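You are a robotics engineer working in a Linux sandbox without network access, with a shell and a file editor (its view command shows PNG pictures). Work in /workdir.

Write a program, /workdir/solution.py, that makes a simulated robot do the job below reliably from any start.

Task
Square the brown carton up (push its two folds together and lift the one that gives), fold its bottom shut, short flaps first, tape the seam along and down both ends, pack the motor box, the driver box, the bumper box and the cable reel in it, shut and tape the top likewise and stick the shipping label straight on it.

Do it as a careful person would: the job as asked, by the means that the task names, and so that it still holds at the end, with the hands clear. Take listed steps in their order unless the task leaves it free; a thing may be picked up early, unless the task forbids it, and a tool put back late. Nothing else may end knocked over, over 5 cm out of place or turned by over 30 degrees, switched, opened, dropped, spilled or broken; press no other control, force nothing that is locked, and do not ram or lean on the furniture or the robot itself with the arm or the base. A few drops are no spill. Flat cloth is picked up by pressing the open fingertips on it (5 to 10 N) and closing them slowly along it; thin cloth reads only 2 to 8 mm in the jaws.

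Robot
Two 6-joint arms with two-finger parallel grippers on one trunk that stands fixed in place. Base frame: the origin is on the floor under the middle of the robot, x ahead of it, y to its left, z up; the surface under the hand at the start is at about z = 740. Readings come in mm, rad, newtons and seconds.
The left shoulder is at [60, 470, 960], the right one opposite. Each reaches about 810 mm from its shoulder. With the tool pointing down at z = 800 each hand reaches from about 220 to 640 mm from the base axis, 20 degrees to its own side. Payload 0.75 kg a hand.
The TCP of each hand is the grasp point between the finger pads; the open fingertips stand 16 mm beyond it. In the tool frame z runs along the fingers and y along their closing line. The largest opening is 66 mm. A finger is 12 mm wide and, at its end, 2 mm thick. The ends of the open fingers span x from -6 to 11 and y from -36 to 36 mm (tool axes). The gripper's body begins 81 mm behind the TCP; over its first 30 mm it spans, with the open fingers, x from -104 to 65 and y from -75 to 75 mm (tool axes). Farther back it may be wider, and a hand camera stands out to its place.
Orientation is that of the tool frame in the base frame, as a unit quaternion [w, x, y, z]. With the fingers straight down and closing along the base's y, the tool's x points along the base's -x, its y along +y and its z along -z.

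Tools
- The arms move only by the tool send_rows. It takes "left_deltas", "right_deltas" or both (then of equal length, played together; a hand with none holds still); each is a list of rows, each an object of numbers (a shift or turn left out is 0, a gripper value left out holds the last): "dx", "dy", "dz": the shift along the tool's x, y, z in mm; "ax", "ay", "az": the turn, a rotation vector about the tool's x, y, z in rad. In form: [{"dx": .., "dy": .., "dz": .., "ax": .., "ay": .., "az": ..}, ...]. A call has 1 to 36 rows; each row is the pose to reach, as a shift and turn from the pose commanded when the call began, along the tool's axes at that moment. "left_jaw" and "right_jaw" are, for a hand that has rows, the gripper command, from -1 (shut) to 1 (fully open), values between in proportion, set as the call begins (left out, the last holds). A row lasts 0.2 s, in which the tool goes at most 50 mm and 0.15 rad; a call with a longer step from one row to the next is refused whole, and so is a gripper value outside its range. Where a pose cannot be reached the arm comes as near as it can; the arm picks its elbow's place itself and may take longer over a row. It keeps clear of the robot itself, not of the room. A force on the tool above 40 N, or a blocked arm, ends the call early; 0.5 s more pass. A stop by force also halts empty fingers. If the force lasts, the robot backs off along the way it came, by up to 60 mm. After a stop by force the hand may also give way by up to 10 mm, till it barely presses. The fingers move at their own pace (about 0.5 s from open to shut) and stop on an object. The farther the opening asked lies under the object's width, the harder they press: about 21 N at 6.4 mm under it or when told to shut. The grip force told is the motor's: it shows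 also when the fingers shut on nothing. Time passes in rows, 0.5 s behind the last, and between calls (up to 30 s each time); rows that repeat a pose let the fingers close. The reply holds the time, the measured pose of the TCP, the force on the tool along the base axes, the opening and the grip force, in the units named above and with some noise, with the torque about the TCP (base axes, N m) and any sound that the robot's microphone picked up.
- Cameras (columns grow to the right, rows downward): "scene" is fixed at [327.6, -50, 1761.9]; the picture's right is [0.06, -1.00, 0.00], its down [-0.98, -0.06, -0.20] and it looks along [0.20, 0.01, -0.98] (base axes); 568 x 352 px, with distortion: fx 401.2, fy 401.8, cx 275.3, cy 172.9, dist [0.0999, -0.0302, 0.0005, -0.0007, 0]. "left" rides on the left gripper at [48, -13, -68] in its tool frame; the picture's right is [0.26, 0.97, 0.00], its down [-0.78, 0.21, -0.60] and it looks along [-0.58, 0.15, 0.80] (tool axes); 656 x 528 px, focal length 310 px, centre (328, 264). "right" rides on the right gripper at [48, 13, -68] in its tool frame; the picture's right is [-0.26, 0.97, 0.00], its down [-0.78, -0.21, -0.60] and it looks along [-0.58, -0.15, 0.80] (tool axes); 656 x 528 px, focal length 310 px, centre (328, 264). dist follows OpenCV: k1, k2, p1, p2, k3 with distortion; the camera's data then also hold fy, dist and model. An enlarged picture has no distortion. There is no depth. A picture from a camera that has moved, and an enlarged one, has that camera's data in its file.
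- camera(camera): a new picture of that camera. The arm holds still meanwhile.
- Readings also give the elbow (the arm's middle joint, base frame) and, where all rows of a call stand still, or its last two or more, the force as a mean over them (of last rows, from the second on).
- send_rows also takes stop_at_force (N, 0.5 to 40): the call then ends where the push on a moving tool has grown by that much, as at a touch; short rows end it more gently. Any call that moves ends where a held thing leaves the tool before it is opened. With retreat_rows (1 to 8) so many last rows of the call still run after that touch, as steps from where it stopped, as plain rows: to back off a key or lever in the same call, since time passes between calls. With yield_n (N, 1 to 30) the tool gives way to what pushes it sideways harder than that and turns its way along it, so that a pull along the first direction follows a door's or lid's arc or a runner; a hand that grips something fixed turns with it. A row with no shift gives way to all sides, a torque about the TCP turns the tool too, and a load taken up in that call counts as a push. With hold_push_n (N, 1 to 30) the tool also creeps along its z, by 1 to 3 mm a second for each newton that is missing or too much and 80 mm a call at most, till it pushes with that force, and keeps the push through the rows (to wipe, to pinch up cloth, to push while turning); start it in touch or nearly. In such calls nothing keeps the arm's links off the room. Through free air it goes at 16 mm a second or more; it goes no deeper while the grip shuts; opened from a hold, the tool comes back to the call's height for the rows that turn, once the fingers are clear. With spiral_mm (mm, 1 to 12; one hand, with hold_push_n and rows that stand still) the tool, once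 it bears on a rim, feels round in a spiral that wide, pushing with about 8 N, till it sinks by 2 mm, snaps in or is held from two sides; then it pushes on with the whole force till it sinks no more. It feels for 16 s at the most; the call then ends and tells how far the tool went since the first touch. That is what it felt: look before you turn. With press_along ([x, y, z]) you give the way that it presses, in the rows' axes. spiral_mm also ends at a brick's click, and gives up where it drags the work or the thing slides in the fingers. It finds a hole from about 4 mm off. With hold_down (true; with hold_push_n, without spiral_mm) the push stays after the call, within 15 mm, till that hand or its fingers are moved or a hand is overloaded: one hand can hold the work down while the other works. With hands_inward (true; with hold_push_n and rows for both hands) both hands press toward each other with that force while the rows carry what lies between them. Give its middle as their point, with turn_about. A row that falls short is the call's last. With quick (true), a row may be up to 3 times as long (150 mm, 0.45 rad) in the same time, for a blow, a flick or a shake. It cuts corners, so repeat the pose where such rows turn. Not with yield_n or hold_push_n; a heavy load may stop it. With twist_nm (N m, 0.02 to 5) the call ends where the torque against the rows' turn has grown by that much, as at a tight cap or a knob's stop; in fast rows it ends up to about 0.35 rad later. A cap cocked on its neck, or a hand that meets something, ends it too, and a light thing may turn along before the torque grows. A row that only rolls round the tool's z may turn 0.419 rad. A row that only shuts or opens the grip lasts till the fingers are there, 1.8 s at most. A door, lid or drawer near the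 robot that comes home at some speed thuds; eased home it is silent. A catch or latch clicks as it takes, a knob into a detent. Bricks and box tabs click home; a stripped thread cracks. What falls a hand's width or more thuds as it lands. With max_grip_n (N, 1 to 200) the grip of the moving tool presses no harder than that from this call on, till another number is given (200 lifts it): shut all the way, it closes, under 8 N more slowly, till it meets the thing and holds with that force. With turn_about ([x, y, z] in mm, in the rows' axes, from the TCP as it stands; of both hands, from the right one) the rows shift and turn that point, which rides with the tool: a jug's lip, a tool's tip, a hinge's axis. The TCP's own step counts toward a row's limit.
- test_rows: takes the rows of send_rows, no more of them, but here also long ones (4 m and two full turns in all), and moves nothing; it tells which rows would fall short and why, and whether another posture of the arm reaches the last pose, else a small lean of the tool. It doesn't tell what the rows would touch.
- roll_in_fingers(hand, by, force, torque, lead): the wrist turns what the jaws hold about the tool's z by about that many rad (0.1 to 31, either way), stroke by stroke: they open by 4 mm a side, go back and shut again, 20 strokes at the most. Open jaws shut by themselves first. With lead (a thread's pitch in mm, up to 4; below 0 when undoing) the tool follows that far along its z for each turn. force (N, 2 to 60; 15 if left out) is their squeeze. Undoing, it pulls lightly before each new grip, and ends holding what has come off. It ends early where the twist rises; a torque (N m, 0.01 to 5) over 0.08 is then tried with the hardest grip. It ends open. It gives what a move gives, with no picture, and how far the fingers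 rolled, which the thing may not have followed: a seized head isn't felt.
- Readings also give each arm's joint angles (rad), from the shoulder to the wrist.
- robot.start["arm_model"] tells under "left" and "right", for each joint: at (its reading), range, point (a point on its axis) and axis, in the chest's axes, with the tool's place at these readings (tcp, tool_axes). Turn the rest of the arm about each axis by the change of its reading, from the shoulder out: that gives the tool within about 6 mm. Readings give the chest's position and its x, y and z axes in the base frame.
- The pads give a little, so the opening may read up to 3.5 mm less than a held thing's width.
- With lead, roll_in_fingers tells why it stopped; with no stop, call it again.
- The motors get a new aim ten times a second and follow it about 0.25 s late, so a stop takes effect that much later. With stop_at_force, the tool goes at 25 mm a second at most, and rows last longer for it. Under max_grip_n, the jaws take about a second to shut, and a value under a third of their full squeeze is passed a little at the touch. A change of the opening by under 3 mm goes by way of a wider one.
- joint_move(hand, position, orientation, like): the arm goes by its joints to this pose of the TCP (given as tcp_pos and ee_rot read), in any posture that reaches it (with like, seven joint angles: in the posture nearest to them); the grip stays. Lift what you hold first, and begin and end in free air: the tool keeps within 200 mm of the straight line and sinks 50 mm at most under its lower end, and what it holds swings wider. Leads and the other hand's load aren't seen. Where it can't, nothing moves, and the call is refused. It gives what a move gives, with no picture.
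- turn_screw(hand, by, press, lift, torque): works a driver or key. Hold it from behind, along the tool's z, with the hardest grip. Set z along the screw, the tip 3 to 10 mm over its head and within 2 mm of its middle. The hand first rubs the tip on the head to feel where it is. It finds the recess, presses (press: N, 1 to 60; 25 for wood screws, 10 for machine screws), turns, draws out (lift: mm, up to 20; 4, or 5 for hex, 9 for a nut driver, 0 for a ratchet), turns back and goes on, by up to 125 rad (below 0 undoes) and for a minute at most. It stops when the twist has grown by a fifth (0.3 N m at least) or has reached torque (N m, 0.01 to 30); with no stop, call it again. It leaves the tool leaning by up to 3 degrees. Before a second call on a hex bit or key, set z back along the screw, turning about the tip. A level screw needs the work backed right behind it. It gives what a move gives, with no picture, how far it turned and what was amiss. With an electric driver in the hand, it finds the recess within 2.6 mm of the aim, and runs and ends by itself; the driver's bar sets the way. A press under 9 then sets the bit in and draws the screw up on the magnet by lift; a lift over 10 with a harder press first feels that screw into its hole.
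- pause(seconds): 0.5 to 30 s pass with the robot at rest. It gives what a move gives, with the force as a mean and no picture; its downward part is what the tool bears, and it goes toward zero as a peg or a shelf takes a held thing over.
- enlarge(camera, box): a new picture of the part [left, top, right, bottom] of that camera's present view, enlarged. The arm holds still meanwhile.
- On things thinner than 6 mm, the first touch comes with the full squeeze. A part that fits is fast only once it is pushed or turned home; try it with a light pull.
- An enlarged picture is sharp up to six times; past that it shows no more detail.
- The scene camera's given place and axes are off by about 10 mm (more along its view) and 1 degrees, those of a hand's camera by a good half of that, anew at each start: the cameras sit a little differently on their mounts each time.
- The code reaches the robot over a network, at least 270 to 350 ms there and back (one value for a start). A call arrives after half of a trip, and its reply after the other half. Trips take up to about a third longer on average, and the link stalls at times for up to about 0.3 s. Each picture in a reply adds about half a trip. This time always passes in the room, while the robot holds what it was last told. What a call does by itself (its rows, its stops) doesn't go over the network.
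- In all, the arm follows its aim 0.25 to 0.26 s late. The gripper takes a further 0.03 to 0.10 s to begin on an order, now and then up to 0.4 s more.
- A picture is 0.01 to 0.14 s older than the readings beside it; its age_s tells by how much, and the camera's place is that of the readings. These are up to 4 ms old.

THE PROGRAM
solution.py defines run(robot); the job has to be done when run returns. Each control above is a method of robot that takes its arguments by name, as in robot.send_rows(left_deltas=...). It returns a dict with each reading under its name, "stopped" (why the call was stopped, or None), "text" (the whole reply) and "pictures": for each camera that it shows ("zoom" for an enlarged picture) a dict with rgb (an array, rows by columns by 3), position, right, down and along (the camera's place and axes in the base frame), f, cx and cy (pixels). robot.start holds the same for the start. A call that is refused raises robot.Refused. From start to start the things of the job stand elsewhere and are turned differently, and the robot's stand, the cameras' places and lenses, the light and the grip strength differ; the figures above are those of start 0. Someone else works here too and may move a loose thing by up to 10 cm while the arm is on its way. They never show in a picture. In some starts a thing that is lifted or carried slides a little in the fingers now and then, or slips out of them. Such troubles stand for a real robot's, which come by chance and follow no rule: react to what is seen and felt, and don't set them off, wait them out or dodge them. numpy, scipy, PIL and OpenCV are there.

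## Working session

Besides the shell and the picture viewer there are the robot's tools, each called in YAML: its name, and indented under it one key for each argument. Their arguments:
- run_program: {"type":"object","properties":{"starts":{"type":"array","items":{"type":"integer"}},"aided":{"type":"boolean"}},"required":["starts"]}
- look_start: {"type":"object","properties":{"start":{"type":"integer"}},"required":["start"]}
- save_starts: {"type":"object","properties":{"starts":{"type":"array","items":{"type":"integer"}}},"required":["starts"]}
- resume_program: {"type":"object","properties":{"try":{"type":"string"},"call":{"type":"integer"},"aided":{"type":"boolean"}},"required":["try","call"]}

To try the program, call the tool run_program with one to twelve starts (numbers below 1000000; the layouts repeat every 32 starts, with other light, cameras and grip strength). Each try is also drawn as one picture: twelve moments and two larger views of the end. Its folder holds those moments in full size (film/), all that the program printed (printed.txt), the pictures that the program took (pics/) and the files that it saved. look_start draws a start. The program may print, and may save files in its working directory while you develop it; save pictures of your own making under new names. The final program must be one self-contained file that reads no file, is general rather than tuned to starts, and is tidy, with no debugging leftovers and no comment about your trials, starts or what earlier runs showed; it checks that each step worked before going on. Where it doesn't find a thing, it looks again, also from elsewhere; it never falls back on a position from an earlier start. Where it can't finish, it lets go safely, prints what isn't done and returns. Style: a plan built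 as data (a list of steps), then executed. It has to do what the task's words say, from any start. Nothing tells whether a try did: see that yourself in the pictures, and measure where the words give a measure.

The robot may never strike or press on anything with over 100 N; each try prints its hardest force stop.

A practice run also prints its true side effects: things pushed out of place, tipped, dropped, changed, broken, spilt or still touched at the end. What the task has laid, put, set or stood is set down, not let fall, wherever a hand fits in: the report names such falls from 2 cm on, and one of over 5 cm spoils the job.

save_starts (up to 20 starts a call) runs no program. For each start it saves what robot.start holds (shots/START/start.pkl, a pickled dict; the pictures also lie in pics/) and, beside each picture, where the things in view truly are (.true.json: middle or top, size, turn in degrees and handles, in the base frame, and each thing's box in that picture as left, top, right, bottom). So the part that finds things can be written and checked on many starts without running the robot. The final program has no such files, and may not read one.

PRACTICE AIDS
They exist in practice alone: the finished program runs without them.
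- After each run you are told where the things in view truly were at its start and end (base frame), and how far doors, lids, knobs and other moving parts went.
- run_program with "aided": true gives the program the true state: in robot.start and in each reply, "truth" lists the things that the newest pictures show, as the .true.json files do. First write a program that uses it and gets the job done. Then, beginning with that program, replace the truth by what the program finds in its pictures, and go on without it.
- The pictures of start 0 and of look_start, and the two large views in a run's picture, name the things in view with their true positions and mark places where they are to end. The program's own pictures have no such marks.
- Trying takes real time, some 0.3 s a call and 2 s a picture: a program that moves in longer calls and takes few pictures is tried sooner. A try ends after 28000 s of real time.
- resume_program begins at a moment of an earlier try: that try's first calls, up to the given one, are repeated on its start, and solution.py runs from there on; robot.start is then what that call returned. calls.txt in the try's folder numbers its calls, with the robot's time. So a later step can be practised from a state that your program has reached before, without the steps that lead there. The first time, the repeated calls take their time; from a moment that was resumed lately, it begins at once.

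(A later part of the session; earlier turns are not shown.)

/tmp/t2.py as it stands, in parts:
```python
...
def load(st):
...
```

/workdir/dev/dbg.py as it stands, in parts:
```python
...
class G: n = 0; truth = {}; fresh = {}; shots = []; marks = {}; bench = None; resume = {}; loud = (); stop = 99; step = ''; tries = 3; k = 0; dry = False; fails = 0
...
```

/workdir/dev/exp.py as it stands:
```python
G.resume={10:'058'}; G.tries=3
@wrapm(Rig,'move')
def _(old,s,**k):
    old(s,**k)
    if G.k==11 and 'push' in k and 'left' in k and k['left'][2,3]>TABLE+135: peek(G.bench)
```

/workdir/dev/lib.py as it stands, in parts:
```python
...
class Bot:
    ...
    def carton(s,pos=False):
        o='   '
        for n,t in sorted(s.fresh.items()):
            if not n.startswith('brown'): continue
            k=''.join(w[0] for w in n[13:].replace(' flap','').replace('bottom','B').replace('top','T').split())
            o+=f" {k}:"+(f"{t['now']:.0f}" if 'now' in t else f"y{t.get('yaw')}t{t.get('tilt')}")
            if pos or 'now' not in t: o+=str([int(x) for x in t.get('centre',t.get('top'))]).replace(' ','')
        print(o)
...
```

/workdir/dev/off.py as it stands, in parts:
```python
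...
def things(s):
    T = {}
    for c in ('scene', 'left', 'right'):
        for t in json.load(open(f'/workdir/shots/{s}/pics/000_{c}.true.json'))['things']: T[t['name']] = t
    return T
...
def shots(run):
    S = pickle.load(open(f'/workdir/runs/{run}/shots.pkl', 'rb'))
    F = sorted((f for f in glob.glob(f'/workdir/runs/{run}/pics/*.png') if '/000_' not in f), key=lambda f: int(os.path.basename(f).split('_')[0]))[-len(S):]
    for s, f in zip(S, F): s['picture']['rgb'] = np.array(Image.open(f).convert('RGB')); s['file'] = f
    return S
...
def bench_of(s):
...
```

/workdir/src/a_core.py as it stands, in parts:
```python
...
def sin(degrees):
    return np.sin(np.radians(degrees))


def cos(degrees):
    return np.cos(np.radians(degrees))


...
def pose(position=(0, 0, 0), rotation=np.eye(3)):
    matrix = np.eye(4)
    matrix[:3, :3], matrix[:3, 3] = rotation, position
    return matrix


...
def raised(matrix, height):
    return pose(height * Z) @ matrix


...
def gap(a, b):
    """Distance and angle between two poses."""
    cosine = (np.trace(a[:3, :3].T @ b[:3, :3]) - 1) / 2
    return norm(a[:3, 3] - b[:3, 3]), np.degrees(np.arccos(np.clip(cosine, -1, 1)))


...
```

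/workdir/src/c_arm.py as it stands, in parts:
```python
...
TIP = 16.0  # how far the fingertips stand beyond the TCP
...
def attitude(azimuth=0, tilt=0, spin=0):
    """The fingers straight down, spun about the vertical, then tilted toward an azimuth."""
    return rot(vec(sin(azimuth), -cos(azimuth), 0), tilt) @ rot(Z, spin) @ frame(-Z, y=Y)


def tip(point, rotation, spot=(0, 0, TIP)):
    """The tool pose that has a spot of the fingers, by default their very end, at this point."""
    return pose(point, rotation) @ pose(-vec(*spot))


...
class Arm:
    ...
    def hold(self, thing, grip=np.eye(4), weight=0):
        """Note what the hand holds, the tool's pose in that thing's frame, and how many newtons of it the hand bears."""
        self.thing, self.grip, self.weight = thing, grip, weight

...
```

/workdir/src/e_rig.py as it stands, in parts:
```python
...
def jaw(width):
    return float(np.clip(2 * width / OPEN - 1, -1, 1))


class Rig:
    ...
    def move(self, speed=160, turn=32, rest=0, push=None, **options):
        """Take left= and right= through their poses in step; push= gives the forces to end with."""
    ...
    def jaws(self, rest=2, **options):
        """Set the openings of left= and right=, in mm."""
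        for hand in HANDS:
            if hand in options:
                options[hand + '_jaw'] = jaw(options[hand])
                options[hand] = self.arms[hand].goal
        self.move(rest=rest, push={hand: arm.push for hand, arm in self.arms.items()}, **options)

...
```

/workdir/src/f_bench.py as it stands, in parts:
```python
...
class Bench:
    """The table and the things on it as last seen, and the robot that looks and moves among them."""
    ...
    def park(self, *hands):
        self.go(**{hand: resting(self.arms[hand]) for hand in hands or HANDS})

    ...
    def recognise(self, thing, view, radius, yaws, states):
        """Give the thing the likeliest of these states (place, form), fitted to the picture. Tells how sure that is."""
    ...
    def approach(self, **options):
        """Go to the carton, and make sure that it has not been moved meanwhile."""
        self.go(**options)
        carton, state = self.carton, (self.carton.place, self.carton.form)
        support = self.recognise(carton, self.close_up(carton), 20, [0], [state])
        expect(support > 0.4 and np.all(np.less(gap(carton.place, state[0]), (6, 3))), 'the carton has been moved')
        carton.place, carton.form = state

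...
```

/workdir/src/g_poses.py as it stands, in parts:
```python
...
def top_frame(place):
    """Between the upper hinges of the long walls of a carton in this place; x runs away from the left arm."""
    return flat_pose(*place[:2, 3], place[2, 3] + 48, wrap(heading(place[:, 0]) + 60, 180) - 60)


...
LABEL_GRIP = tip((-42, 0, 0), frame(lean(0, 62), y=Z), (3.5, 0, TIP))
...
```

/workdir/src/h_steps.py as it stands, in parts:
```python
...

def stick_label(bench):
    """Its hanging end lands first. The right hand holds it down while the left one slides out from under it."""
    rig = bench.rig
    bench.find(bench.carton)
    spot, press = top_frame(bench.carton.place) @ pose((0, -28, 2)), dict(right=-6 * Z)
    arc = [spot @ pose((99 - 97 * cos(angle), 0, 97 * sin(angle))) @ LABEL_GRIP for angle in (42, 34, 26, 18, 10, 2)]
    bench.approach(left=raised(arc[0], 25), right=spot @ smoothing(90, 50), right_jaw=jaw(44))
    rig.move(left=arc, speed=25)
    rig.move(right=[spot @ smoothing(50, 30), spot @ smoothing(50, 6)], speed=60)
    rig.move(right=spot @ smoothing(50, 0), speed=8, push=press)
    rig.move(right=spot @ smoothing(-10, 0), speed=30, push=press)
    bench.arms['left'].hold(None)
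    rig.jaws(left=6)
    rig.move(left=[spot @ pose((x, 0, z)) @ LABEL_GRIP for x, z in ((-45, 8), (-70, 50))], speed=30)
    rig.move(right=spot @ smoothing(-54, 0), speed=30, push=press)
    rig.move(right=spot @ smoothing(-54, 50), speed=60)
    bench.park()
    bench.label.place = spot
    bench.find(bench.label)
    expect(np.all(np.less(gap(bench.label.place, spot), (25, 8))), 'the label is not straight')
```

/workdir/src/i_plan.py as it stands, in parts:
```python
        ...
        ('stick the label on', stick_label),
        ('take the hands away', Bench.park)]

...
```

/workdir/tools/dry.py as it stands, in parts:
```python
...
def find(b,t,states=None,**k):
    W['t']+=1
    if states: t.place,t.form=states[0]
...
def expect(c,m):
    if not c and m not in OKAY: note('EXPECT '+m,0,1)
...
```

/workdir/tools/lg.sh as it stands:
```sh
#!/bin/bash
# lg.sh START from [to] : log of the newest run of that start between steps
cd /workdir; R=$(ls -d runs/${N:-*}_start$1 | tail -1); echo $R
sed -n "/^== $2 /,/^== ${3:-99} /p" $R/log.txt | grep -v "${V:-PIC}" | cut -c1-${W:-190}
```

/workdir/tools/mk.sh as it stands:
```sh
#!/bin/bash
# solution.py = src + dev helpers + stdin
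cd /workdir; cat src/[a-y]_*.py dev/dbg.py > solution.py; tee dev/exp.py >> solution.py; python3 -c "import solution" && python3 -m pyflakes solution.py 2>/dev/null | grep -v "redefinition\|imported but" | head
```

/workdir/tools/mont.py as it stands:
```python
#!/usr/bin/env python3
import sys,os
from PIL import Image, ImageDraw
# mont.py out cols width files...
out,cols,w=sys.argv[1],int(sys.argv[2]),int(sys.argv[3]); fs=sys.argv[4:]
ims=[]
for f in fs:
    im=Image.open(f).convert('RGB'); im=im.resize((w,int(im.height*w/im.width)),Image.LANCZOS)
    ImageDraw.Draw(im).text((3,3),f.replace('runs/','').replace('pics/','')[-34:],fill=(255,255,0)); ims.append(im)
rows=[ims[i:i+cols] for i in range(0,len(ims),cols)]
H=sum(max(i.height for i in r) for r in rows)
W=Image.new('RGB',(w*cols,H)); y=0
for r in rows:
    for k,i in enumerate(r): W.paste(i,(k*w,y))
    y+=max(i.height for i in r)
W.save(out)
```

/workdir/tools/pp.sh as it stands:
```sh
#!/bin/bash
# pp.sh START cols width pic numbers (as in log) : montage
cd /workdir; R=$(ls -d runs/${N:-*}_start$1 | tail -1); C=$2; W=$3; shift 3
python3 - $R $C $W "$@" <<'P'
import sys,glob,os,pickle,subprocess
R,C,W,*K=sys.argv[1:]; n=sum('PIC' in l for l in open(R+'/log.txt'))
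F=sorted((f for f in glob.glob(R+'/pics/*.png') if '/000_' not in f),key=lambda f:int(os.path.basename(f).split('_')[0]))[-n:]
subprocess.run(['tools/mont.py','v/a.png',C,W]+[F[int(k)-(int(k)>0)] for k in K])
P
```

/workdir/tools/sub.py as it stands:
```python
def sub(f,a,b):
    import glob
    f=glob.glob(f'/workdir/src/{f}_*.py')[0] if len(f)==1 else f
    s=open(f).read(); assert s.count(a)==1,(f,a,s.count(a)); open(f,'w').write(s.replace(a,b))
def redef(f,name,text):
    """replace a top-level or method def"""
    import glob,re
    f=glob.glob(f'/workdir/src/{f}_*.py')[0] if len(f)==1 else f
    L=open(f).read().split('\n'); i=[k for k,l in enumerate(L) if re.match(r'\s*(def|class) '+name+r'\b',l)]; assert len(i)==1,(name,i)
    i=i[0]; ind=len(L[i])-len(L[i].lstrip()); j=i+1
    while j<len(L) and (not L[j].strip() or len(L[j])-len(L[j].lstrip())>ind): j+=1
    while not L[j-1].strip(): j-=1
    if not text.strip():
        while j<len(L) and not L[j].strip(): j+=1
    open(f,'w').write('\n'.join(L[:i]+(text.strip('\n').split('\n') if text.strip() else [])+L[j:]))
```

```bash
cd /workdir; tools/lg.sh 10 11 | tail -120
```

```text
  [309 t=739] lay_tape:1514 |l [343,-84,919] e[-0.4,0.1,-6.0] F[0,0,2] w66 |r [522,-320,1050] e[1.3,1.4,-3.0] F[1,0,-1] w22
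   SEEN scene 0.90 brown carton [407,-139,790] h-41 [88,89,89,86,81,91,46,87,52] ERR [-2.2,-2.3,-0.0] 0.1deg z[-0.0,0.0,1.0] true [88,-99,90,90,90,90,45,91,52]
  [311 t=742] lay_tape:1515 |l [344,-86,892] e[0.3,-2.0,1.5] F[1,-1,4] w66
  [312 t=743] lay_tape:1516 |l [344,-83,871] e[1.2,1.3,-0.1] F[2,-3,9] w66
  [313 t=745] lay_tape:1517 |l [344,-81,856] e[1.1,3.4,0.9] F[1,0,19] w43
   SEEN scene 0.91 brown carton [406,-140,790] h-40 [88,89,90,86,81,91,88,87,90] ERR [-2.6,-2.6,-0.0] 0.0deg z[-0.0,0.0,1.0] true [88,-99,90,90,90,90,90,91,90]
   HOLD [-6.1,-0.5,2.8] 1.5deg tape gun [531,-328,963] ERR [-2.9,-1.7,0.9] yaw 0 tilt 91
  [316 t=750] lay_tape:1527 |l [345,-81,856] e[3.0,4.2,1.3] F[-4,8,17] w44 |r [587,-283,954] e[-0.7,-0.2,-3.9] F[2,0,-2] w22
   HEARD 317 rip
  [317 t=752] lay_tape:1527 |l [345,-82,856] e[3.3,3.7,1.3] F[-4,9,16] w44 |r [585,-281,949] e[-4.3,2.0,-1.3] F[-2,-5,-3] w22
   HEARD 318 rip, rip
  [318 t=755] lay_tape:1527 |l [345,-82,856] e[3.5,3.6,1.1] F[-5,8,17] w44 |r [575,-270,991] e[-7.4,4.9,-2.7] F[4,-3,-8] w23
  [319 t=759] lay_tape:1527 |l [345,-82,856] e[3.3,3.2,1.2] F[-2,8,16] w44 |r [538,-236,1032] e[-0.1,-0.7,-1.1] F[10,2,-4] w22
   HEARD 320 rip
  [320 t=760] lay_tape:1527 |l [345,-82,856] e[3.3,3.2,1.2] F[-3,8,16] w43 |r [536,-234,1026] e[-0.3,2.3,1.0] F[8,1,6] w22
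   HEARD 321 rip, rip
  [321 t=764] lay_tape:1527 |l [345,-82,855] e[3.5,3.2,0.6] F[-3,9,16] w43 |r [441,-159,1039] e[-0.3,-0.3,0.5] F[6,2,6] w22
  [322 t=767] lay_tape:1524 |l [426,-65,876] e[4.2,1.6,0.3] F[-6,8,1] w20
  [323 t=769] lay_tape:1525 |l [424,-66,855] e[2.0,0.8,4.2] F[2,0,14] w20
   HEARD 324 rip
  [324 t=772] lay_tape:1527 |l [424,-66,856] e[2.3,0.9,4.8] F[0,0,17] w20 |r [377,-107,1040] e[4.0,-7.1,0.5] F[-3,-5,3] w22
   HEARD 325 rip, rip
  [325 t=776] lay_tape:1527 |l [424,-66,856] e[2.3,0.9,4.8] F[0,0,17] w20 |r [308,-41,1033] e[5.4,-5.5,-0.5] F[-1,-6,0] w22
   HEARD 326 rip
  [326 t=782] lay_tape:1527 |l [424,-66,856] e[2.4,0.8,5.3] F[-2,2,16] w20 |r [200,49,949] e[-0.2,-1.8,-2.8] F[1,-11,-3] w22
   HEARD 327 rip
  [327 t=784] lay_tape:1527 |l [422,-65,856] e[0.4,1.3,5.1] F[4,-2,18] w20 |r [210,40,953] e[4.0,-5.6,1.5] F[-4,10,-7] w23
   HEARD 328 rip
  [328 t=786] lay_tape:1527 |l [422,-65,856] e[0.4,1.3,5.1] F[2,-2,18] w20 |r [210,41,934] e[2.6,-6.0,-0.4] F[-6,4,0] w23
   HEARD 329 rip, snap, rip
  [329 t=789] lay_tape:1527 |l [422,-65,855] e[0.1,1.7,4.4] F[2,-2,20] w20 |r [211,43,912] e[1.8,-5.9,-0.2] F[-5,2,-1] w23
  [330 t=790] lay_tape:1527 |l [423,-65,856] e[0.6,1.3,4.7] F[-1,0,17] w20 |r [203,54,905] e[-0.6,-0.7,-1.9] F[0,-7,-2] w23
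   HEARD 331 snap
  [331 t=794] lay_tape:1527 |l [423,-66,856] e[1.0,1.2,4.7] F[-1,0,17] w20 |r [271,-6,1076] e[0.7,0.9,0.6] F[0,1,-8] w22
  [332 t=796] lay_tape:1533 |l [452,-34,905] e[4.1,2.5,3.7] F[-1,1,-3] w20
  [334 t=805] lay_tape:1534 |l [249,580,1080] e[-1.3,-0.1,0.5] F[3,2,2] w20 |r [464,-533,916] e[-1.1,-0.0,-1.2] F[1,0,-2] w22
   SEEN scene 0.68 brown carton [407,-141,790] h-40 [88,89,90,86,81,90,90,90,89] ERR [-2.4,-3.3,0.0] 0.4deg z[-0.0,-0.0,1.0] true [88,90,-99,-99,90,90,90,-99,90]
== 21 put the tape gun back again call 335 t=805
  [336 t=807] put_gun_back:1557 |r [504,-526,905] e[3.4,1.0,1.1] F[-7,0,-4] w22
  [337 t=809] put_gun_back:1558 |r [502,-524,862] e[0.6,3.5,-2.2] F[1,0,-1] w22
  [338 t=812] put_gun_back:1560 |r [463,-534,772] e[2.3,-0.1,2.8] F[2,0,4] w22
  [339 t=815] put_gun_back:1562 |r [459,-535,768] e[-1.5,-0.8,-1.2] F[-1,1,2] w66
  [340 t=817] put_gun_back:1563 |r [441,-537,854] e[1.4,0.3,-0.6] F[4,-1,-2] w66
== 22 take the label call 340 t=817
  [341 t=823] take_label:1604 |r [250,-580,1081] e[0.3,-0.2,0.5] F[0,1,-3] w66
   SEEN scene 0.98 label feeder [597,97,816] ERR [-3.1,-2.7,0.5] yaw -0 tilt 0
  [343 t=831] take_label:1606 |l [510,92,823] e[1.4,-2.3,-0.4] F[-2,5,3] w23
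  [344 t=833] take_label:1607 |l [542,95,823] e[1.7,0.9,-0.5] F[-5,6,2] w23
  [345 t=834] take_label:1608 |l [544,92,832] e[3.3,-1.4,9.2] F[-10,6,9] w0
  [346 t=838] take_label:1609 |l [502,95,905] e[1.1,1.0,2.2] F[4,-5,-2] w0
== 23 stick the label on call 346 t=838
   SEEN scene 0.67 brown carton [407,-141,790] h-40 [88,89,90,86,81,90,90,90,89] ERR [-2.2,-3.2,-0.0] 0.1deg z[0.0,0.0,1.0] true [88,90,90,90,-99,90,90,90,90]
  [348 t=843] stick_label:1619 |l [362,-149,934] e[-2.4,-2.1,-3.8] F[1,-1,2] w0 |r [466,-226,901] e[-0.8,3.1,0.3] F[-9,-4,0] w44
   SEEN scene 0.77 brown carton [407,-141,790] h-41 [88,89,90,86,81,89,90,89,88] ERR [-2.2,-3.0,0.0] 0.0deg z[-0.0,0.0,1.0] true [88,90,-99,90,90,90,90,90,90]
  [350 t=848] stick_label:1620 |l [347,-131,856] e[1.5,-0.4,4.9] F[0,1,6] w0
  [351 t=850] stick_label:1621 |r [436,-202,858] e[0.1,0.9,0.6] F[1,0,1] w44
  [352 t=852] stick_label:1622 |r [437,-202,855] e[0.8,1.3,4.1] F[3,-1,14] w45
  [353 t=855] stick_label:1623 |r [406,-178,855] e[15.8,-13.4,4.0] F[10,-3,8] w44
  [354 t=856] stick_label:1625 |l [345,-130,850] e[-0.0,0.0,-1.1] F[0,0,2] w6
  [355 t=861] stick_label:1626 |l [292,-85,899] e[2.0,-1.1,1.7] F[3,-6,-3] w6
  [356 t=863] stick_label:1627 |r [368,-141,855] e[10.8,-5.7,3.5] F[7,-1,8] w44
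  [357 t=865] stick_label:1628 |r [357,-135,901] e[-0.1,0.8,0.1] F[-1,-1,-4] w44
  [359 t=874] stick_label:1629 |l [250,578,1080] e[-0.1,-1.8,0.5] F[3,1,1] w6 |r [249,-580,1079] e[-1.3,-0.4,-0.7] F[3,-1,1] w44
   SEEN scene 0.00 shipping label [389,-70,840] ERR [21.9,64.6,0.0] yaw 0 tilt 0
  [361 t=876] stick_label:1631 |l [250,578,1080] e[-0.1,-1.8,0.5] F[3,1,2] w6 |r [249,-580,1080] e[-1.5,-0.3,-0.5] F[3,0,1] w44
   SEEN scene 0.39 shipping label [845,-784,840] ERR [477.6,-649.0,0.0] yaw 44 tilt 0
  [364 t=881] stick_label:1631 |l [442,269,1075] e[0.2,-1.0,-1.0] F[-7,3,-3] w6
  [366 t=885] stick_label:1631 |l [250,580,1081] e[0.0,-0.0,0.5] F[2,1,3] w6
   SEEN left 0.59 shipping label [770,-572,840] ERR [402.6,-437.3,0.0] yaw 44 tilt 0
FAILED the label is not straight
  [367 t=887] withdraw:1674 |l [249,580,1080] e[-0.8,-0.1,0.3] F[3,1,2] w31
  [368 t=889] withdraw:1674 |r [248,-581,1079] e[-2.0,-1.0,-0.8] F[0,0,0] w66
  [369 t=890] withdraw:1675 |l [250,581,1125] e[0.1,0.7,0.5] F[-3,-2,-4] w31 |r [248,-582,1124] e[-1.7,-1.6,-0.5] F[-3,2,-5] w66
  [370 t=892] withdraw:1681 |l [250,582,1082] e[0.1,1.7,1.6] F[4,1,3] w31
  [371 t=894] withdraw:1681 |r [249,-582,1081] e[-0.9,-2.3,0.5] F[5,-2,2] w66
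== 23 stick the label on call 371 t=894
   SEEN scene 0.74 brown carton [381,-117,790] h-44 [88,89,90,86,81,89,89,89,88]
  [374 t=904] stick_label:1619 |l [334,-127,939] e[-3.5,-7.5,1.2] F[-2,6,0] w31 |r [438,-206,902] e[2.5,1.8,0.6] F[-5,-3,1] w44
   SEEN scene 0.72 brown carton [381,-117,790] h-44 [88,89,90,86,81,89,89,89,88] ERR [-2.2,-3.2,0.0] 0.2deg z[-0.0,-0.0,1.0] true [88,-99,-99,-99,-99,90,90,90,90]
  [376 t=909] stick_label:1620 |l [322,-105,861] e[2.2,-1.9,9.7] F[-1,4,9] w30
  [377 t=911] stick_label:1621 |r [405,-180,856] e[-0.8,0.3,-0.9] F[2,0,3] w44
  [378 t=913] stick_label:1622 |r [406,-180,854] e[-0.5,0.5,3.0] F[2,-2,13] w45
  [379 t=916] stick_label:1623 |r [378,-149,854] e[14.9,-10.0,3.4] F[8,-3,10] w44
  [380 t=917] stick_label:1625 |l [321,-102,850] e[0.7,0.4,-1.3] F[-1,1,4] w5
  [381 t=921] stick_label:1626 |l [270,-54,899] e[2.0,-1.0,1.1] F[2,-5,-4] w6
  [382 t=924] stick_label:1627 |r [342,-114,854] e[10.6,-4.9,2.9] F[7,1,8] w44
  [383 t=926] stick_label:1628 |r [331,-108,902] e[-0.2,0.2,1.2] F[0,-1,-4] w44
  [385 t=935] stick_label:1629 |l [250,579,1081] e[-0.4,-1.4,0.8] F[3,0,1] w6 |r [250,-581,1081] e[-0.5,-1.1,0.5] F[3,-2,2] w44
   SEEN scene 0.00 shipping label [398,-183,840] ERR [58.1,-72.6,0.0] yaw 5 tilt 0
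  [387 t=937] stick_label:1631 |l [250,579,1081] e[-0.4,-1.4,0.8] F[2,1,1] w6 |r [249,-581,1080] e[-0.8,-0.9,-0.1] F[3,-1,1] w44
   SEEN scene 0.41 shipping label [843,-784,840] ERR [503.0,-674.1,0.0] yaw -42 tilt 0
  [390 t=942] stick_label:1631 |l [442,267,1077] e[0.7,-2.7,0.5] F[-5,2,-2] w6
  [392 t=946] stick_label:1631 |l [249,580,1083] e[-1.5,0.3,2.6] F[3,1,3] w6
   SEEN left 0.56 shipping label [769,-573,840] ERR [429.5,-462.8,0.0] yaw -43 tilt 0
FAILED the label is not straight
  [393 t=947] withdraw:1674 |l [248,581,1082] e[-2.2,0.9,2.0] F[2,1,2] w31
  [394 t=949] withdraw:1674 |r [248,-581,1080] e[-1.9,-1.2,-0.5] F[1,0,0] w66
  [395 t=951] withdraw:1675 |l [248,581,1125] e[-2.0,0.9,-0.1] F[-4,-2,-4] w31 |r [249,-582,1123] e[-1.3,-1.6,-2.0] F[-3,2,-4] w66
  [396 t=952] withdraw:1681 |l [250,582,1080] e[-0.3,2.0,0.1] F[2,2,3] w31
  [397 t=954] withdraw:1681 |r [249,-581,1081] e[-1.3,-1.1,0.6] F[3,-1,3] w66
== 23 stick the label on call 397 t=954
   SEEN scene 0.72 brown carton [355,-93,790] h-48 [88,89,90,86,81,89,90,89,87]
  [400 t=964] stick_label:1619 |l [312,-94,937] e[-0.2,-1.8,-0.0] F[-1,5,3] w31 |r [405,-186,900] e[2.3,1.3,-1.3] F[-6,-3,0] w44
   SEEN scene 0.76 brown carton [355,-93,790] h-48 [88,89,90,86,81,88,89,89,86] ERR [-2.2,-2.9,-0.0] 0.1deg z[-0.0,-0.0,1.0] true [88,-99,-99,-99,-99,90,90,90,90]
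  [402 t=970] stick_label:1620 |l [298,-77,861] e[2.8,-3.1,10.0] F[0,2,9] w30
  [403 t=972] stick_label:1621 |r [376,-159,857] e[0.3,-1.0,-0.1] F[1,1,3] w44
  [404 t=973] stick_label:1622 |r [376,-158,854] e[0.4,-0.4,2.8] F[0,-2,13] w45
  [405 t=976] stick_label:1623 |r [351,-124,855] e[15.9,-10.5,3.8] F[5,-1,5] w44
  [406 t=978] stick_label:1625 |l [297,-74,850] e[1.8,-0.2,-0.7] F[2,-2,0] w6
  [407 t=982] stick_label:1626 |l [248,-21,898] e[1.4,-0.3,0.1] F[1,-6,-4] w6
  [408 t=984] stick_label:1627 |r [310,-83,854] e[3.9,-1.9,3.0] F[1,0,3] w44
  [409 t=986] stick_label:1628 |r [306,-80,902] e[0.3,0.4,0.8] F[-1,0,-4] w44
  [410 t=994] stick_label:1629 |l [250,580,1080] e[0.1,-0.5,0.3] F[0,0,-4] w6 |r [248,-581,1080] e[-2.1,-0.7,-0.5] F[3,0,2] w44
   SEEN scene 0.00 shipping label [362,-164,840] ERR [51.7,-85.0,0.0] yaw 6 tilt 0
  [412 t=996] stick_label:1631 |l [250,579,1081] e[-0.5,-0.8,0.8] F[0,0,-2] w6 |r [248,-581,1080] e[-2.1,-0.7,-0.5] F[2,0,1] w44
   SEEN scene 0.41 shipping label [845,-784,840] ERR [535.4,-705.1,0.0] yaw -36 tilt 0
  [415 t=1001] stick_label:1631 |l [444,268,1075] e[2.4,-1.8,-0.6] F[-8,2,-4] w6
  [417 t=1005] stick_label:1631 |l [249,578,1082] e[-1.4,-1.8,2.5] F[4,1,2] w6
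   SEEN left 0.56 shipping label [772,-572,840] ERR [461.8,-493.0,0.0] yaw -35 tilt 0
FAILED the label is not straight
```

```bash
cd /workdir && W=170 tools/lg.sh 10 11 20 | grep -v "withdraw\|fold_short_flap\|fold_long\|take_gun" | grep "PEEK\|==\|SEEN\|HOLD\|FAILED\|HEARD\|put:\|STOP\|TEXT" | cut -c1-170 | sed 's/brown carton//; s/\[88,[0-9,-]*\] ERR/ERR/'; grep -n PIC runs/065_start10/log.txt | awk '{print $3,$4,$5,$6}' | tr '\n' ';' | sed 's/:[0-9]*//g'
```

```text
== 11 turn the carton over call 161 t=410
   SEEN scene 0.72  [416,-135,864] h-38 ERR [-2.0,-3.1,0.0] 0.0deg z[0.0,-0.0,-1.0] true [88,90,90,-99,90,-99,2,-99,-99]
   SEEN scene 0.78  [416,-135,864] h-38 ERR [-2.1,-3.1,-0.0] 0.0deg z[0.0,-0.0,-1.0] true [88,90,90,91,90,-99,2,0,-99]
   PEEK   [416,-135,864] h-38 ERR [17.9,26.7,13.6] 129.6deg z[-0.5,-0.6,0.6] true [88,90,90,90,90,0,1,0,-99] 
   PEEK   [416,-135,864] h-38 ERR [34.8,-20.1,14.5] 133.9deg z[-0.5,-0.5,0.7] true [88,90,90,90,90,0,1,0,-99] 
   PEEK   [416,-135,864] h-38 ERR [50.6,-68.8,14.9] 133.6deg z[-0.6,-0.4,0.7] true [88,90,90,90,90,0,1,0,-99] 
   PEEK   [416,-135,864] h-38 ERR [67.3,-117.8,15.1] 133.4deg z[-0.6,-0.4,0.7] true [88,90,90,90,-99,0,1,0,-99] 
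   PEEK   [416,-135,864] h-38 ERR [66.4,-118.5,32.0] 133.3deg z[-0.6,-0.4,0.7] true [88,90,90,90,-99,0,1,0,-99] 
   PEEK   [416,-135,864] h-38 ERR [54.7,-124.9,36.0] 141.2deg z[-0.6,-0.3,0.8] true [88,90,90,90,-99,0,1,0,-99] 
   SEEN scene 0.87  [394,9,790] h-60 ERR [-2.4,-2.7,0.0] 0.1deg z[0.0,-0.0,1.0] true [88,90,90,90,-99,0,1,0,-99]
== 12 pack the motor box call 186 t=448
   SEEN scene 0.88  [394,9,790] h-60 ERR [-2.3,-2.9,0.0] 0.1deg z[0.0,-0.0,1.0] true [88,90,90,90,-99,0,1,0,-99]
   SEEN scene 0.95 motor box [317,342,759] ERR [-2.5,-2.6,0.0] yaw -1 tilt 0
   SEEN left 1.00 motor box [318,342,759] ERR [-1.6,-3.1,0.0] yaw -0 tilt 0
   SEEN scene 0.82  [394,9,790] h-60 ERR [-2.1,-2.8,-0.0] 0.1deg z[0.0,0.0,1.0] true [88,-99,90,90,-99,0,1,0,1]
   HOLD [0.4,0.1,-1.6] 0.9deg motor box [410,18,950] ERR [-5.1,-3.1,-0.0] yaw -0 tilt 14
  [198 t=475] put:1235 |l [431,29,797] e[1.3,-1.6,0.6] F[-5,8,3] w51
  [199 t=477] put:1239 |l [432,28,798] e[1.6,-2.0,1.5] F[-4,5,2] w65
  [200 t=479] put:1240 |l [410,23,972] e[-0.7,-0.8,2.9] F[-1,0,-3] w65
   SEEN scene 0.99 motor box [429,25,775] ERR [-5.3,-4.0,13.0] yaw -0 tilt 0
== 13 pack the bumper box call 202 t=485
   SEEN scene 0.86  [394,9,790] h-60 [88,87,92,87,87,0,1,1,2]
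   SEEN scene 1.00 bumper box [401,302,756] ERR [-2.5,-2.8,0.0] yaw 0 tilt 0
   SEEN left 0.93 bumper box [403,303,756] ERR [-1.1,-2.1,0.0] yaw 0 tilt 0
   SEEN scene 0.84  [394,9,790] h-60 ERR [-2.1,-3.0,0.0] 0.2deg z[0.0,0.0,1.0] true [88,-99,90,-99,90,0,1,0,1]
   HOLD [-1.4,-0.5,2.4] 2.1deg bumper box [380,-1,946] ERR [-3.5,-3.4,1.9] yaw -1 tilt 15
  [214 t=512] put:1235 |l [366,-8,794] e[1.6,-1.0,0.1] F[-6,8,1] w44
  [215 t=513] put:1239 |l [367,-8,795] e[2.6,-1.6,0.3] F[-7,9,2] w58
  [216 t=516] put:1240 |l [377,7,967] e[-2.0,-0.1,0.0] F[0,1,-3] w58
   SEEN scene 0.97 bumper box [365,-10,772] ERR [-4.8,-3.9,12.0] yaw 0 tilt 0
== 14 pack the driver box call 218 t=522
   SEEN scene 0.82  [394,9,790] h-60 [88,87,92,86,86,0,1,1,2]
   SEEN scene 0.99 driver box [317,236,751] ERR [-2.8,-2.4,0.0] yaw 0 tilt 0
   SEEN left 1.00 driver box [319,235,751] ERR [-0.6,-2.8,0.0] yaw 0 tilt 0
   SEEN scene 0.73  [394,9,790] h-60 ERR [-2.2,-3.1,0.0] 0.1deg z[0.0,0.0,1.0] true [88,-99,90,-99,90,0,1,0,1]
   HOLD [0.4,-0.4,-2.0] 0.8deg driver box [381,2,942] ERR [-2.6,-4.5,1.9] yaw -1 tilt 14
  [230 t=545] put:1235 |l [366,-8,801] e[1.8,-0.8,-0.4] F[-7,9,1] w46
  [231 t=547] put:1239 |l [366,-9,800] e[1.2,-2.0,-0.6] F[-7,9,1] w60
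  [232 t=549] put:1240 |l [380,4,956] e[-0.1,-1.5,3.2] F[-1,1,-3] w60
   SEEN scene 1.00 driver box [370,-8,788] ERR [-2.2,-3.0,1.0] yaw -0 tilt 0
== 15 pack the cable reel call 234 t=555
   SEEN scene 0.81  [394,9,790] h-60 [88,86,93,86,85,0,1,1,2]
   SEEN scene 0.98 cable reel [464,204,757] ERR [-2.9,-2.6,0.0] yaw 15 tilt 0
   SEEN left 0.92 cable reel [465,204,757] ERR [-2.1,-3.2,0.0] yaw 15 tilt 0
   SEEN scene 0.82  [394,9,790] h-60 ERR [-1.8,-2.9,-0.0] 0.1deg z[0.0,0.0,1.0] true [88,-99,90,90,-99,0,1,0,1]
   HOLD [-3.5,0.5,-2.0] 0.6deg cable reel [408,19,957] ERR [-5.4,-3.7,-0.2] yaw 13 tilt 14
  [247 t=586] put:1235 |l [434,32,820] e[0.9,-0.4,1.1] F[-6,9,0] w50
  [248 t=587] put:1239 |l [435,30,820] e[1.9,-1.7,1.2] F[0,1,1] w64
  [249 t=590] put:1240 |l [411,25,964] e[-2.8,-0.7,-0.6] F[1,1,-3] w64
   SEEN scene 0.82 cable reel [432,28,800] ERR [-2.7,-3.1,2.0] yaw 15 tilt 0
== 16 fold one short top flap call 251 t=596
   SEEN scene 0.81  [394,9,790] h-60 [88,86,93,86,84,0,1,1,2]
   SEEN scene 0.82  [394,9,790] h-60 ERR [-2.1,-3.0,0.0] 0.1deg z[0.0,0.0,1.0] true [88,90,-99,90,-99,0,1,0,1]
   SEEN scene 0.80  [415,-134,790] h-43 ERR [-1.6,-3.5,-0.0] 0.0deg z[0.0,-0.0,1.0] true [88,90,-99,90,90,0,1,0,1]
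   SEEN scene 0.79  [415,-134,790] h-43 ERR [-1.9,-3.6,0.0] 0.0deg z[-0.0,-0.0,1.0] true [88,90,90,-99,90,0,1,0,1]
   SEEN scene 0.83  [410,-130,790] h-43 ERR [-2.0,-3.1,-0.0] 0.1deg z[0.0,0.0,1.0] true [88,90,90,90,90,90,1,0,1]
== 17 fold the other short top flap call 274 t=652
   SEEN scene 0.85  [410,-130,790] h-43 ERR [-2.1,-3.1,-0.0] 0.1deg z[0.0,0.0,1.0] true [88,90,90,90,90,90,1,0,1]
   SEEN scene 0.91  [410,-129,790] h-43 ERR [-2.1,-2.8,0.0] 0.1deg z[0.0,0.0,1.0] true [88,90,90,90,90,90,1,0,1]
   SEEN scene 0.87  [415,-137,790] h-44 ERR [-2.2,-2.7,0.0] 0.1deg z[0.0,-0.0,1.0] true [88,90,90,90,90,90,1,91,1]
== 18 fold the long top flaps call 288 t=683
   SEEN scene 0.86  [415,-137,790] h-44 ERR [-2.3,-2.9,0.0] 0.2deg z[0.0,-0.0,1.0] true [88,90,90,90,90,90,1,91,1]
   SEEN scene 0.86  [415,-137,790] h-44 ERR [-2.1,-2.9,-0.0] 0.2deg z[-0.0,-0.0,1.0] true [88,-99,90,90,90,90,1,91,1]
   SEEN scene 0.86  [407,-140,790] h-41 ERR [-2.1,-2.7,-0.0] 0.3deg z[-0.0,0.0,1.0] true [88,-99,90,90,90,90,45,91,52]
== 19 take the tape gun again call 299 t=709
   SEEN scene 0.93 tape gun [536,-495,769]
   SEEN right 0.91 tape gun [536,-495,769] ERR [-3.8,-2.1,0.0] yaw 0 tilt 0
== 20 tape the top call 306 t=729
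1 n=162 scene find_square;2 n=165 scene shift;3 n=169 scene peek;4 n=171 scene peek;5 n=173 scene peek;6 n=175 scene peek;7 n=177 scene peek;8 n=179 scene peek;9 n=186 scene find_square;10 n=187 scene find_square;11 n=188 scene pack;12 n=191 left confirm;13 n=196 scene pack;14 n=197 left check_hold;15 n=202 scene pack;16 n=203 scene find_square;17 n=204 scene pack;18 n=207 left confirm;19 n=212 scene pack;20 n=213 left check_hold;21 n=218 scene pack;22 n=219 scene find_square;23 n=220 scene pack;24 n=223 left confirm;25 n=228 scene pack;26 n=229 left check_hold;27 n=234 scene pack;28 n=235 scene find_square;29 n=236 scene pack;30 n=239 left confirm;31 n=245 scene pack;32 n=246 left check_hold;33 n=251 scene pack;34 n=252 scene find_square;35 n=254 scene shift;36 n=261 scene find_square;37 n=264 scene fold_short_flap;38 n=274 scene find_folded;39 n=275 scene find_square;40 n=278 scene fold_short_flap;41 n=288 scene find_folded;42 n=289 scene fold_long_flaps;43 n=292 scene fold_long_flaps;44 n=299 scene find_folded;45 n=300 scene take_gun;46 n=303 right confirm;47 n=307 scene lay_tape;48 n=310 scene lay_tape;49 n=314 scene find_folded;50 n=315 right check_hold;51 n=335 scene tape;52 n=342 scene take_label;53 n=347 scene stick_label;54 n=349 scene stick_label;55 n=360 scene stick_label;56 n=362 scene stick_label;57 n=363 scene stick_label;58 n=365 left stick_label;59 n=372 scene stick_label;60 n=375 scene stick_label;61 n=386 scene stick_label;62 n=388 scene stick_label;63 n=389 scene stick_label;64 n=391 left stick_label;65 n=398 scene stick_label;66 n=401 scene stick_label;67 n=411 scene stick_label;68 n=413 scene stick_label;69 n=414 scene stick_label;70 n=416 left stick_label;
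```

View /workdir/runs/065_start10/film.png

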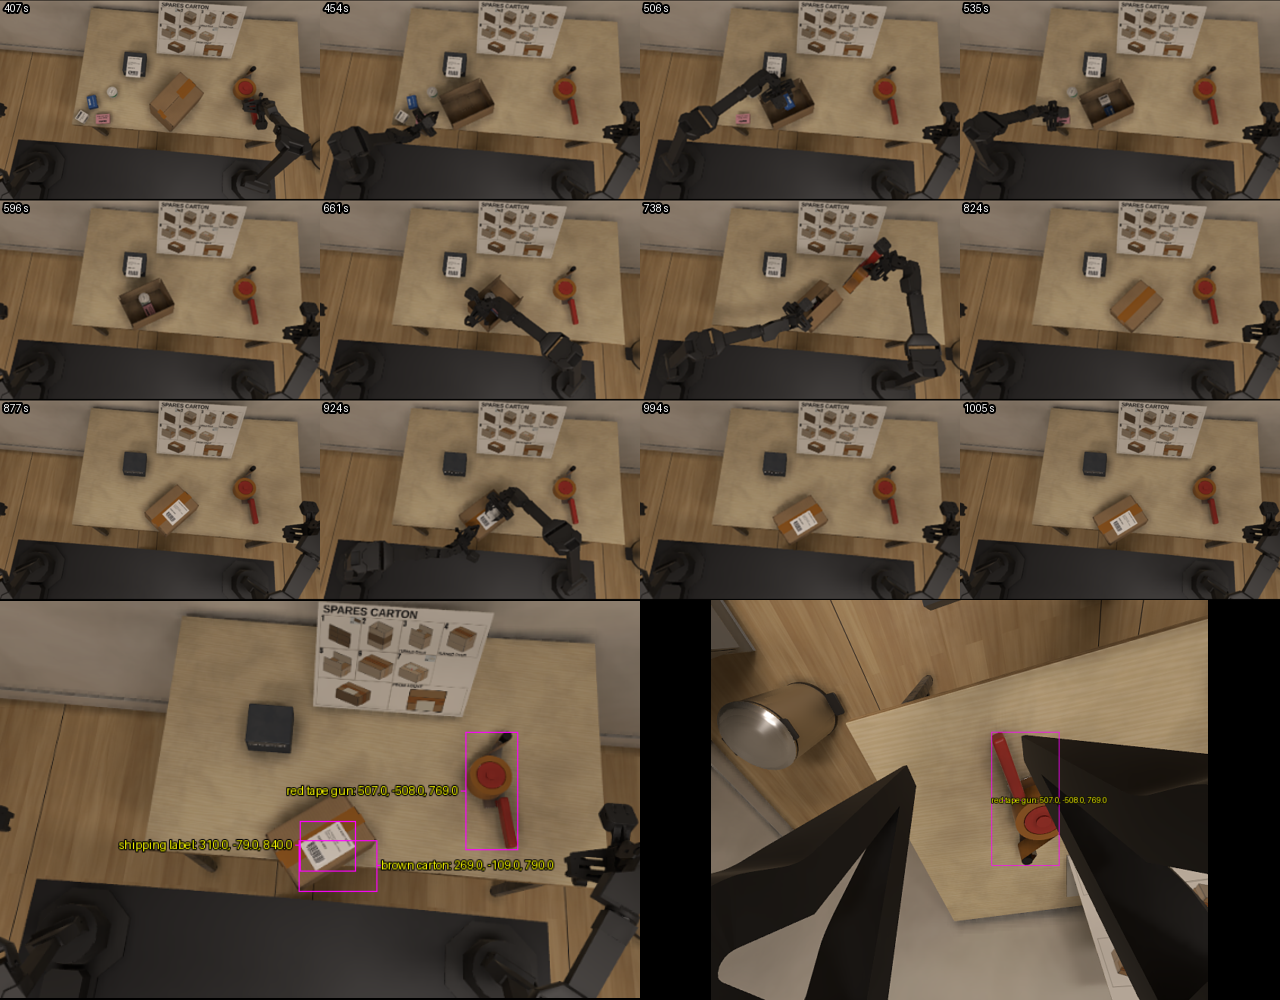

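```bash
cd /workdir; tools/pp.sh 10 2 600 33 51 54 55
```

```text
(no output)
```

View /workdir/v/a.png

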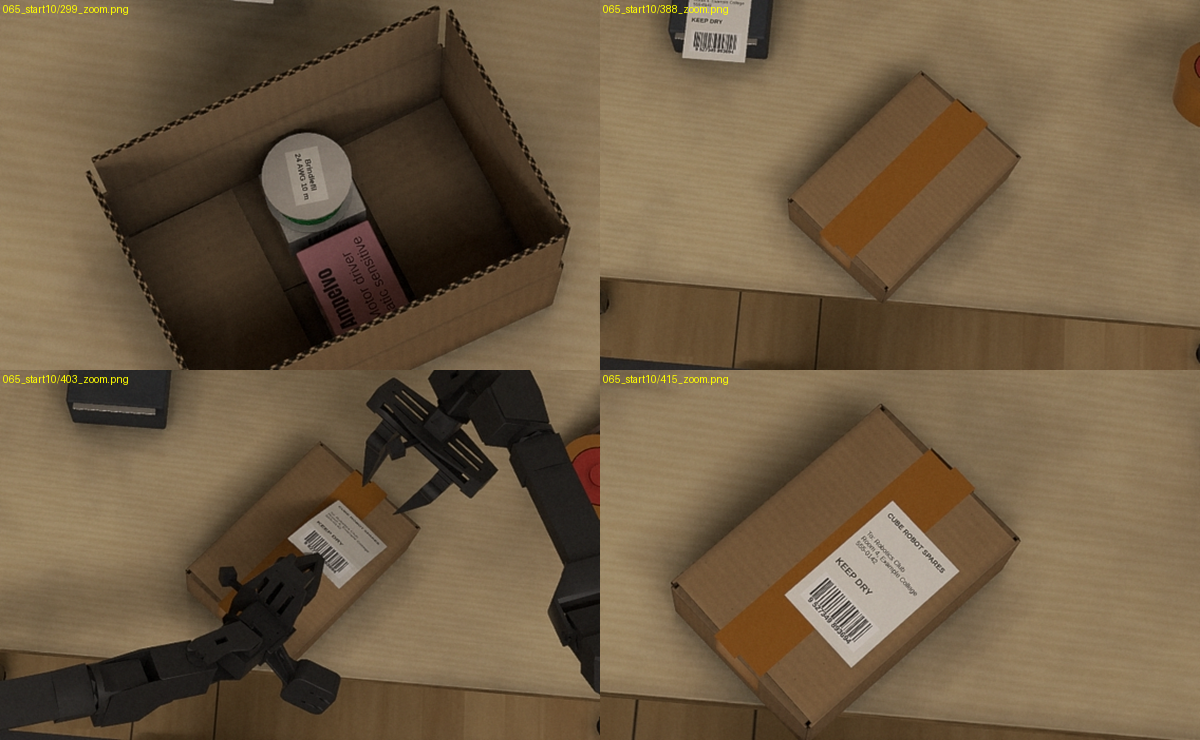

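```bash
cd /workdir && python3 - <<'E'
import pickle
S=pickle.load(open('runs/065_start10/shots.pkl','rb'))
for i in (51,53,54):
    for t in S[i]['truth'] or []:
        if 'label' in t['name'] or 'tape' in t['name']: print(i,t)
print([t['name'] for t in S[54]['truth']])
E
ls runs/065_start10; tail -3 runs/065_start10/printed.txt | cut -c1-200; ls runs/065_start10/film | head -20
```

```text
51 {'name': 'shipping label', 'centre': [600.0, 100.0, 815.0], 'size': [76.0, 114.0, 0.0], 'yaw': -90.0, 'tilt': 0, 'foot_top_z': [814.0, 816.0]}
51 {'name': 'red tape gun', 'centre': [507.0, -508.0, 769.0], 'size': [307.0, 125.0, 58.0], 'yaw': 9.0, 'tilt': 0, 'foot_top_z': [740.0, 798.0], 'handles': [[418.0, -540.0, 769.0]]}
53 {'name': 'shipping label', 'centre': [403.0, -172.0, 900.0], 'size': [76.0, 114.0, 0.0], 'yaw': -131.0, 'tilt': 41, 'foot_top_z': [865.0, 936.0]}
54 {'name': 'shipping label', 'centre': [367.0, -135.0, 840.0], 'size': [76.0, 114.0, 0.0], 'yaw': -134.0, 'tilt': 0, 'foot_top_z': [840.0, 841.0]}
54 {'name': 'red tape gun', 'centre': [507.0, -508.0, 769.0], 'size': [307.0, 125.0, 58.0], 'yaw': 9.0, 'tilt': 0, 'foot_top_z': [740.0, 798.0], 'handles': [[418.0, -540.0, 769.0]]}
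['brown carton', 'motor box', 'driver box', 'bumper box', 'cable reel', 'shipping label', 'red tape gun']
calls.txt
film
film.png
log.txt
marks.pkl
pics
printed.txt
shots.pkl
solution.py
Could not stick the label on: the label is not straight
Not done: stick the label on; take the hands away
                                                                                                                                                                                                        
00_407s.png
01_454s.png
02_506s.png
03_535s.png
04_596s.png
05_661s.png
06_738s.png
07_824s.png
08_877s.png
09_924s.png
10_994s.png
11_1005s.png
```

```bash
cd /workdir && python3 - <<'E'
exec(open('tools/sub.py').read())
redef('g','smoothing','''
def label_spot(carton):
    return top_frame(carton.place) @ pose((0, -28, 2))


def dabbing(spot, stations):
    """Both open fingertips come down across the label at each of these stations along it."""
    return [spot @ tip((x, 0, z), attitude(180, 35), (-2.5, 0, TIP)) for x in stations for z in (12, 3, -6, -6, 12)]
''')
redef('h','stick_label','''
def stick_label(bench):
    """Its hanging end lands first. The right hand holds it down while the left one slides out from under it."""
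    rig = bench.rig
    bench.find(bench.carton)
    spot = label_spot(bench.carton)
    arc = [spot @ pose((99 - 97 * cos(angle), 0, 97 * sin(angle))) @ LABEL_GRIP for angle in (42, 34, 26, 18, 10, 3)]
    bench.approach(left=raised(arc[0], 25), right=raised(dabbing(spot, [90])[0], 40), right_jaw=jaw(52))
    rig.move(left=arc, speed=25)
    rig.move(right=dabbing(spot, (48, 22, -4))[:-1], speed=70)
    bench.arms['left'].hold(None)
    rig.jaws(left=6)
    rig.move(left=[spot @ pose((x, 0, z)) @ LABEL_GRIP for x, z in ((-45, 8), (-70, 50))], speed=30)
    rig.move(right=dabbing(spot, (-4, -26, -48))[4:], speed=70)
    rig.jaws(right=18)
    rig.move(right=dabbing(spot, (-48, -24, 0, 24, 48)), speed=70)
    rig.move(right=raised(bench.arms['right'].goal, 40))


def look_over(bench):
    bench.park()
    view, label = bench.find(bench.carton), bench.label
    spot = label_spot(bench.carton)
    expect(bench.recognise(label, view, 60, label.yaws, [(spot, label.form)]) > 0.5, 'the label is not on the carton')
    expect(gap(label.place, spot)[1] < 8, 'the label is not straight')
''')
sub('i',"('take the hands away', Bench.park)","('take the hands away and look the carton over', look_over)")
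E
tools/mk.sh <<E
E
cat dev/off.py | head -50
python3 - <<'E'
exec(open('/workdir/dev/off.py').read())
S=shots('065_start10')
b,v=bench_of(S[58]); print(b.recognise(b.carton,v,130,b.carton.yaws,[(b.carton.place,b.carton.form)])); sp=label_spot(b.carton)
print(b.recognise(b.label,v,60,b.label.yaws,[(sp,b.label.form)]),gap(sp,b.label.place))
b.things.remove(b.carton); print(b.recognise(b.label,v,60,b.label.yaws,[(sp,b.label.form)]),gap(sp,b.label.place))
E
```

```text
# offline helpers: exec(open('dev/off.py').read())
import os; os.environ['OMP_NUM_THREADS'] = os.environ['OPENBLAS_NUM_THREADS'] = '1'
import glob, pickle, json, time, sys
from PIL import Image
for _f in sorted(glob.glob('/workdir/src/[a-y]_*.py')): exec(compile(open(_f).read(), _f, 'exec'))
np.set_printoptions(precision=1, suppress=True, linewidth=200)
def things(s):
    T = {}
    for c in ('scene', 'left', 'right'):
        for t in json.load(open(f'/workdir/shots/{s}/pics/000_{c}.true.json'))['things']: T[t['name']] = t
    return T
def start(s): return pickle.load(open(f'/workdir/shots/{s}/start.pkl', 'rb'))
class Stub:
    def __init__(s, st): s.start = st
def shots(run):
    S = pickle.load(open(f'/workdir/runs/{run}/shots.pkl', 'rb'))
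    F = sorted((f for f in glob.glob(f'/workdir/runs/{run}/pics/*.png') if '/000_' not in f), key=lambda f: int(os.path.basename(f).split('_')[0]))[-len(S):]
    for s, f in zip(S, F): s['picture']['rgb'] = np.array(Image.open(f).convert('RGB')); s['file'] = f
    return S
def sheet(ims, cols, w, out='/workdir/v/a.png'):
    ims = [np.dstack([np.uint8(np.clip(i, 0, 1) * 255)] * 3) if i.ndim == 2 else i for i in ims]
    ims = [cv2.resize(i, (w, i.shape[0] * w // i.shape[1]), interpolation=cv2.INTER_AREA) for i in ims]
    rows = [ims[i:i + cols] for i in range(0, len(ims), cols)]
    W = np.zeros((sum(max(len(i) for i in r) for r in rows), w * cols, 3), np.uint8); y = 0
    for r in rows:
        for k, i in enumerate(r): W[y:y + len(i), k * w:k * w + w] = i
        y += max(len(i) for i in r)
    Image.fromarray(W).save(out)
def true_flat(T):
    t = T['brown carton inside']; return flat_pose(*t['top'][:2], TABLE, t['yaw'] + 90) @ pose((42, 0, 0))
os.system('rm -f /workdir/v/a.png')
def mkview(rig, s):
    r = s['reading']; v = View(s['camera'], s['picture'], {h: np.delete(r[h + '_joint angles'], 2) for h in HANDS}, {h: r[h + '_width'] for h in HANDS}); v.rgb = s['picture']['rgb']; v.truth = {t['name']: t for t in s.get('truth') or []}
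    return rig.develop(v)
PAL = np.uint8([(200, 200, 150), (130, 80, 30), (255, 255, 255), (255, 120, 200), (0, 80, 255), (255, 0, 0), (255, 140, 0), (0, 200, 0), (0, 0, 0)])
def labels(v): return np.uint8(PAL[v.colours] * (1 - .5 * v.hidden[..., None]) + v.hidden[..., None] * (0, 60, 60))
def draw(v, ts, k=2, crop=None):
    im = cv2.resize(v.rgb, None, fx=k, fy=k, interpolation=cv2.INTER_CUBIC); P = []
    for t in ts:
        e = Edges(v, t, 2, False, [s for o in ts if o is not t for s in o.solids()]); P += list(e.pixels)
        for p, ok in zip(e.pixels, np.any((e.weights > .2) & (abs(e.offsets) < 1.3), 1)): cv2.circle(im, tuple(np.int32(np.round((p + .5) * k - .5))), k // 2 + 1, (0, 255, 0) if ok else (255, 0, 255), -1)
    if crop and P:
        c = (np.min(P, 0) + np.max(P, 0)) / 2 * k; r = int(np.ptp(P, axis=0).max() * k * .6); im = cv2.getRectSubPix(im, (2 * r, 2 * r), tuple(np.round(c) + .5))
    return im
def bench_of(s):
    d = pickle.loads(s['state']); st = dict(d['reading']); st['pictures'] = dict(scene=dict(d['scene'], rgb=np.zeros((352, 568, 3), np.uint8)))
    b = Bench(Rig(Stub(st))); T = {t.name: t for t in (b.carton, b.leaflet, b.feeder, b.gun, b.label, *b.goods.values())}
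    for n, (p, f) in d['things'].items(): T[n].place, T[n].form = p, f
    b.things = [T[n] for n in d['on']]; b.__dict__.update(d['bench']); b.rig.set_errors(d['errors']); b.rig.table_tones = d['tones']
    for h, a in d['arms'].items(): b.arms[h].__dict__.update(a, thing=T.get(a['thing']))
0.7393939393939394
0.0 (np.float64(57.26032733956249), np.float64(0.167533503948287))
1.0 (np.float64(3.7404496692688003), np.float64(0.17830748901858964))
```

```bash
cd /workdir && python3 - <<'E'
exec(open('tools/sub.py').read())
sub('h',"""    view, label = bench.find(bench.carton), bench.label
""","""    view, label = bench.find(bench.carton), bench.label
    bench.carton.form[1:] = 90
""")
sub('g',"pose((0, -28, 2))","pose((0, -28, 2.5))")
exec(open('/workdir/dev/off.py').read())
S=shots('065_start10')
b,v=bench_of(S[58]); print(b.recognise(b.carton,v,130,b.carton.yaws,[(b.carton.place,b.carton.form)])); sp=label_spot(b.carton); b.carton.form[1:]=90
print(b.recognise(b.label,v,60,b.label.yaws,[(sp,b.label.form)]),gap(sp,b.label.place))
E
tools/mk.sh <<E
G.tries=5
E
```

```text
0.7393939393939394
1.0 (np.float64(3.6380580165898233), np.float64(0.17307892588364468))
```

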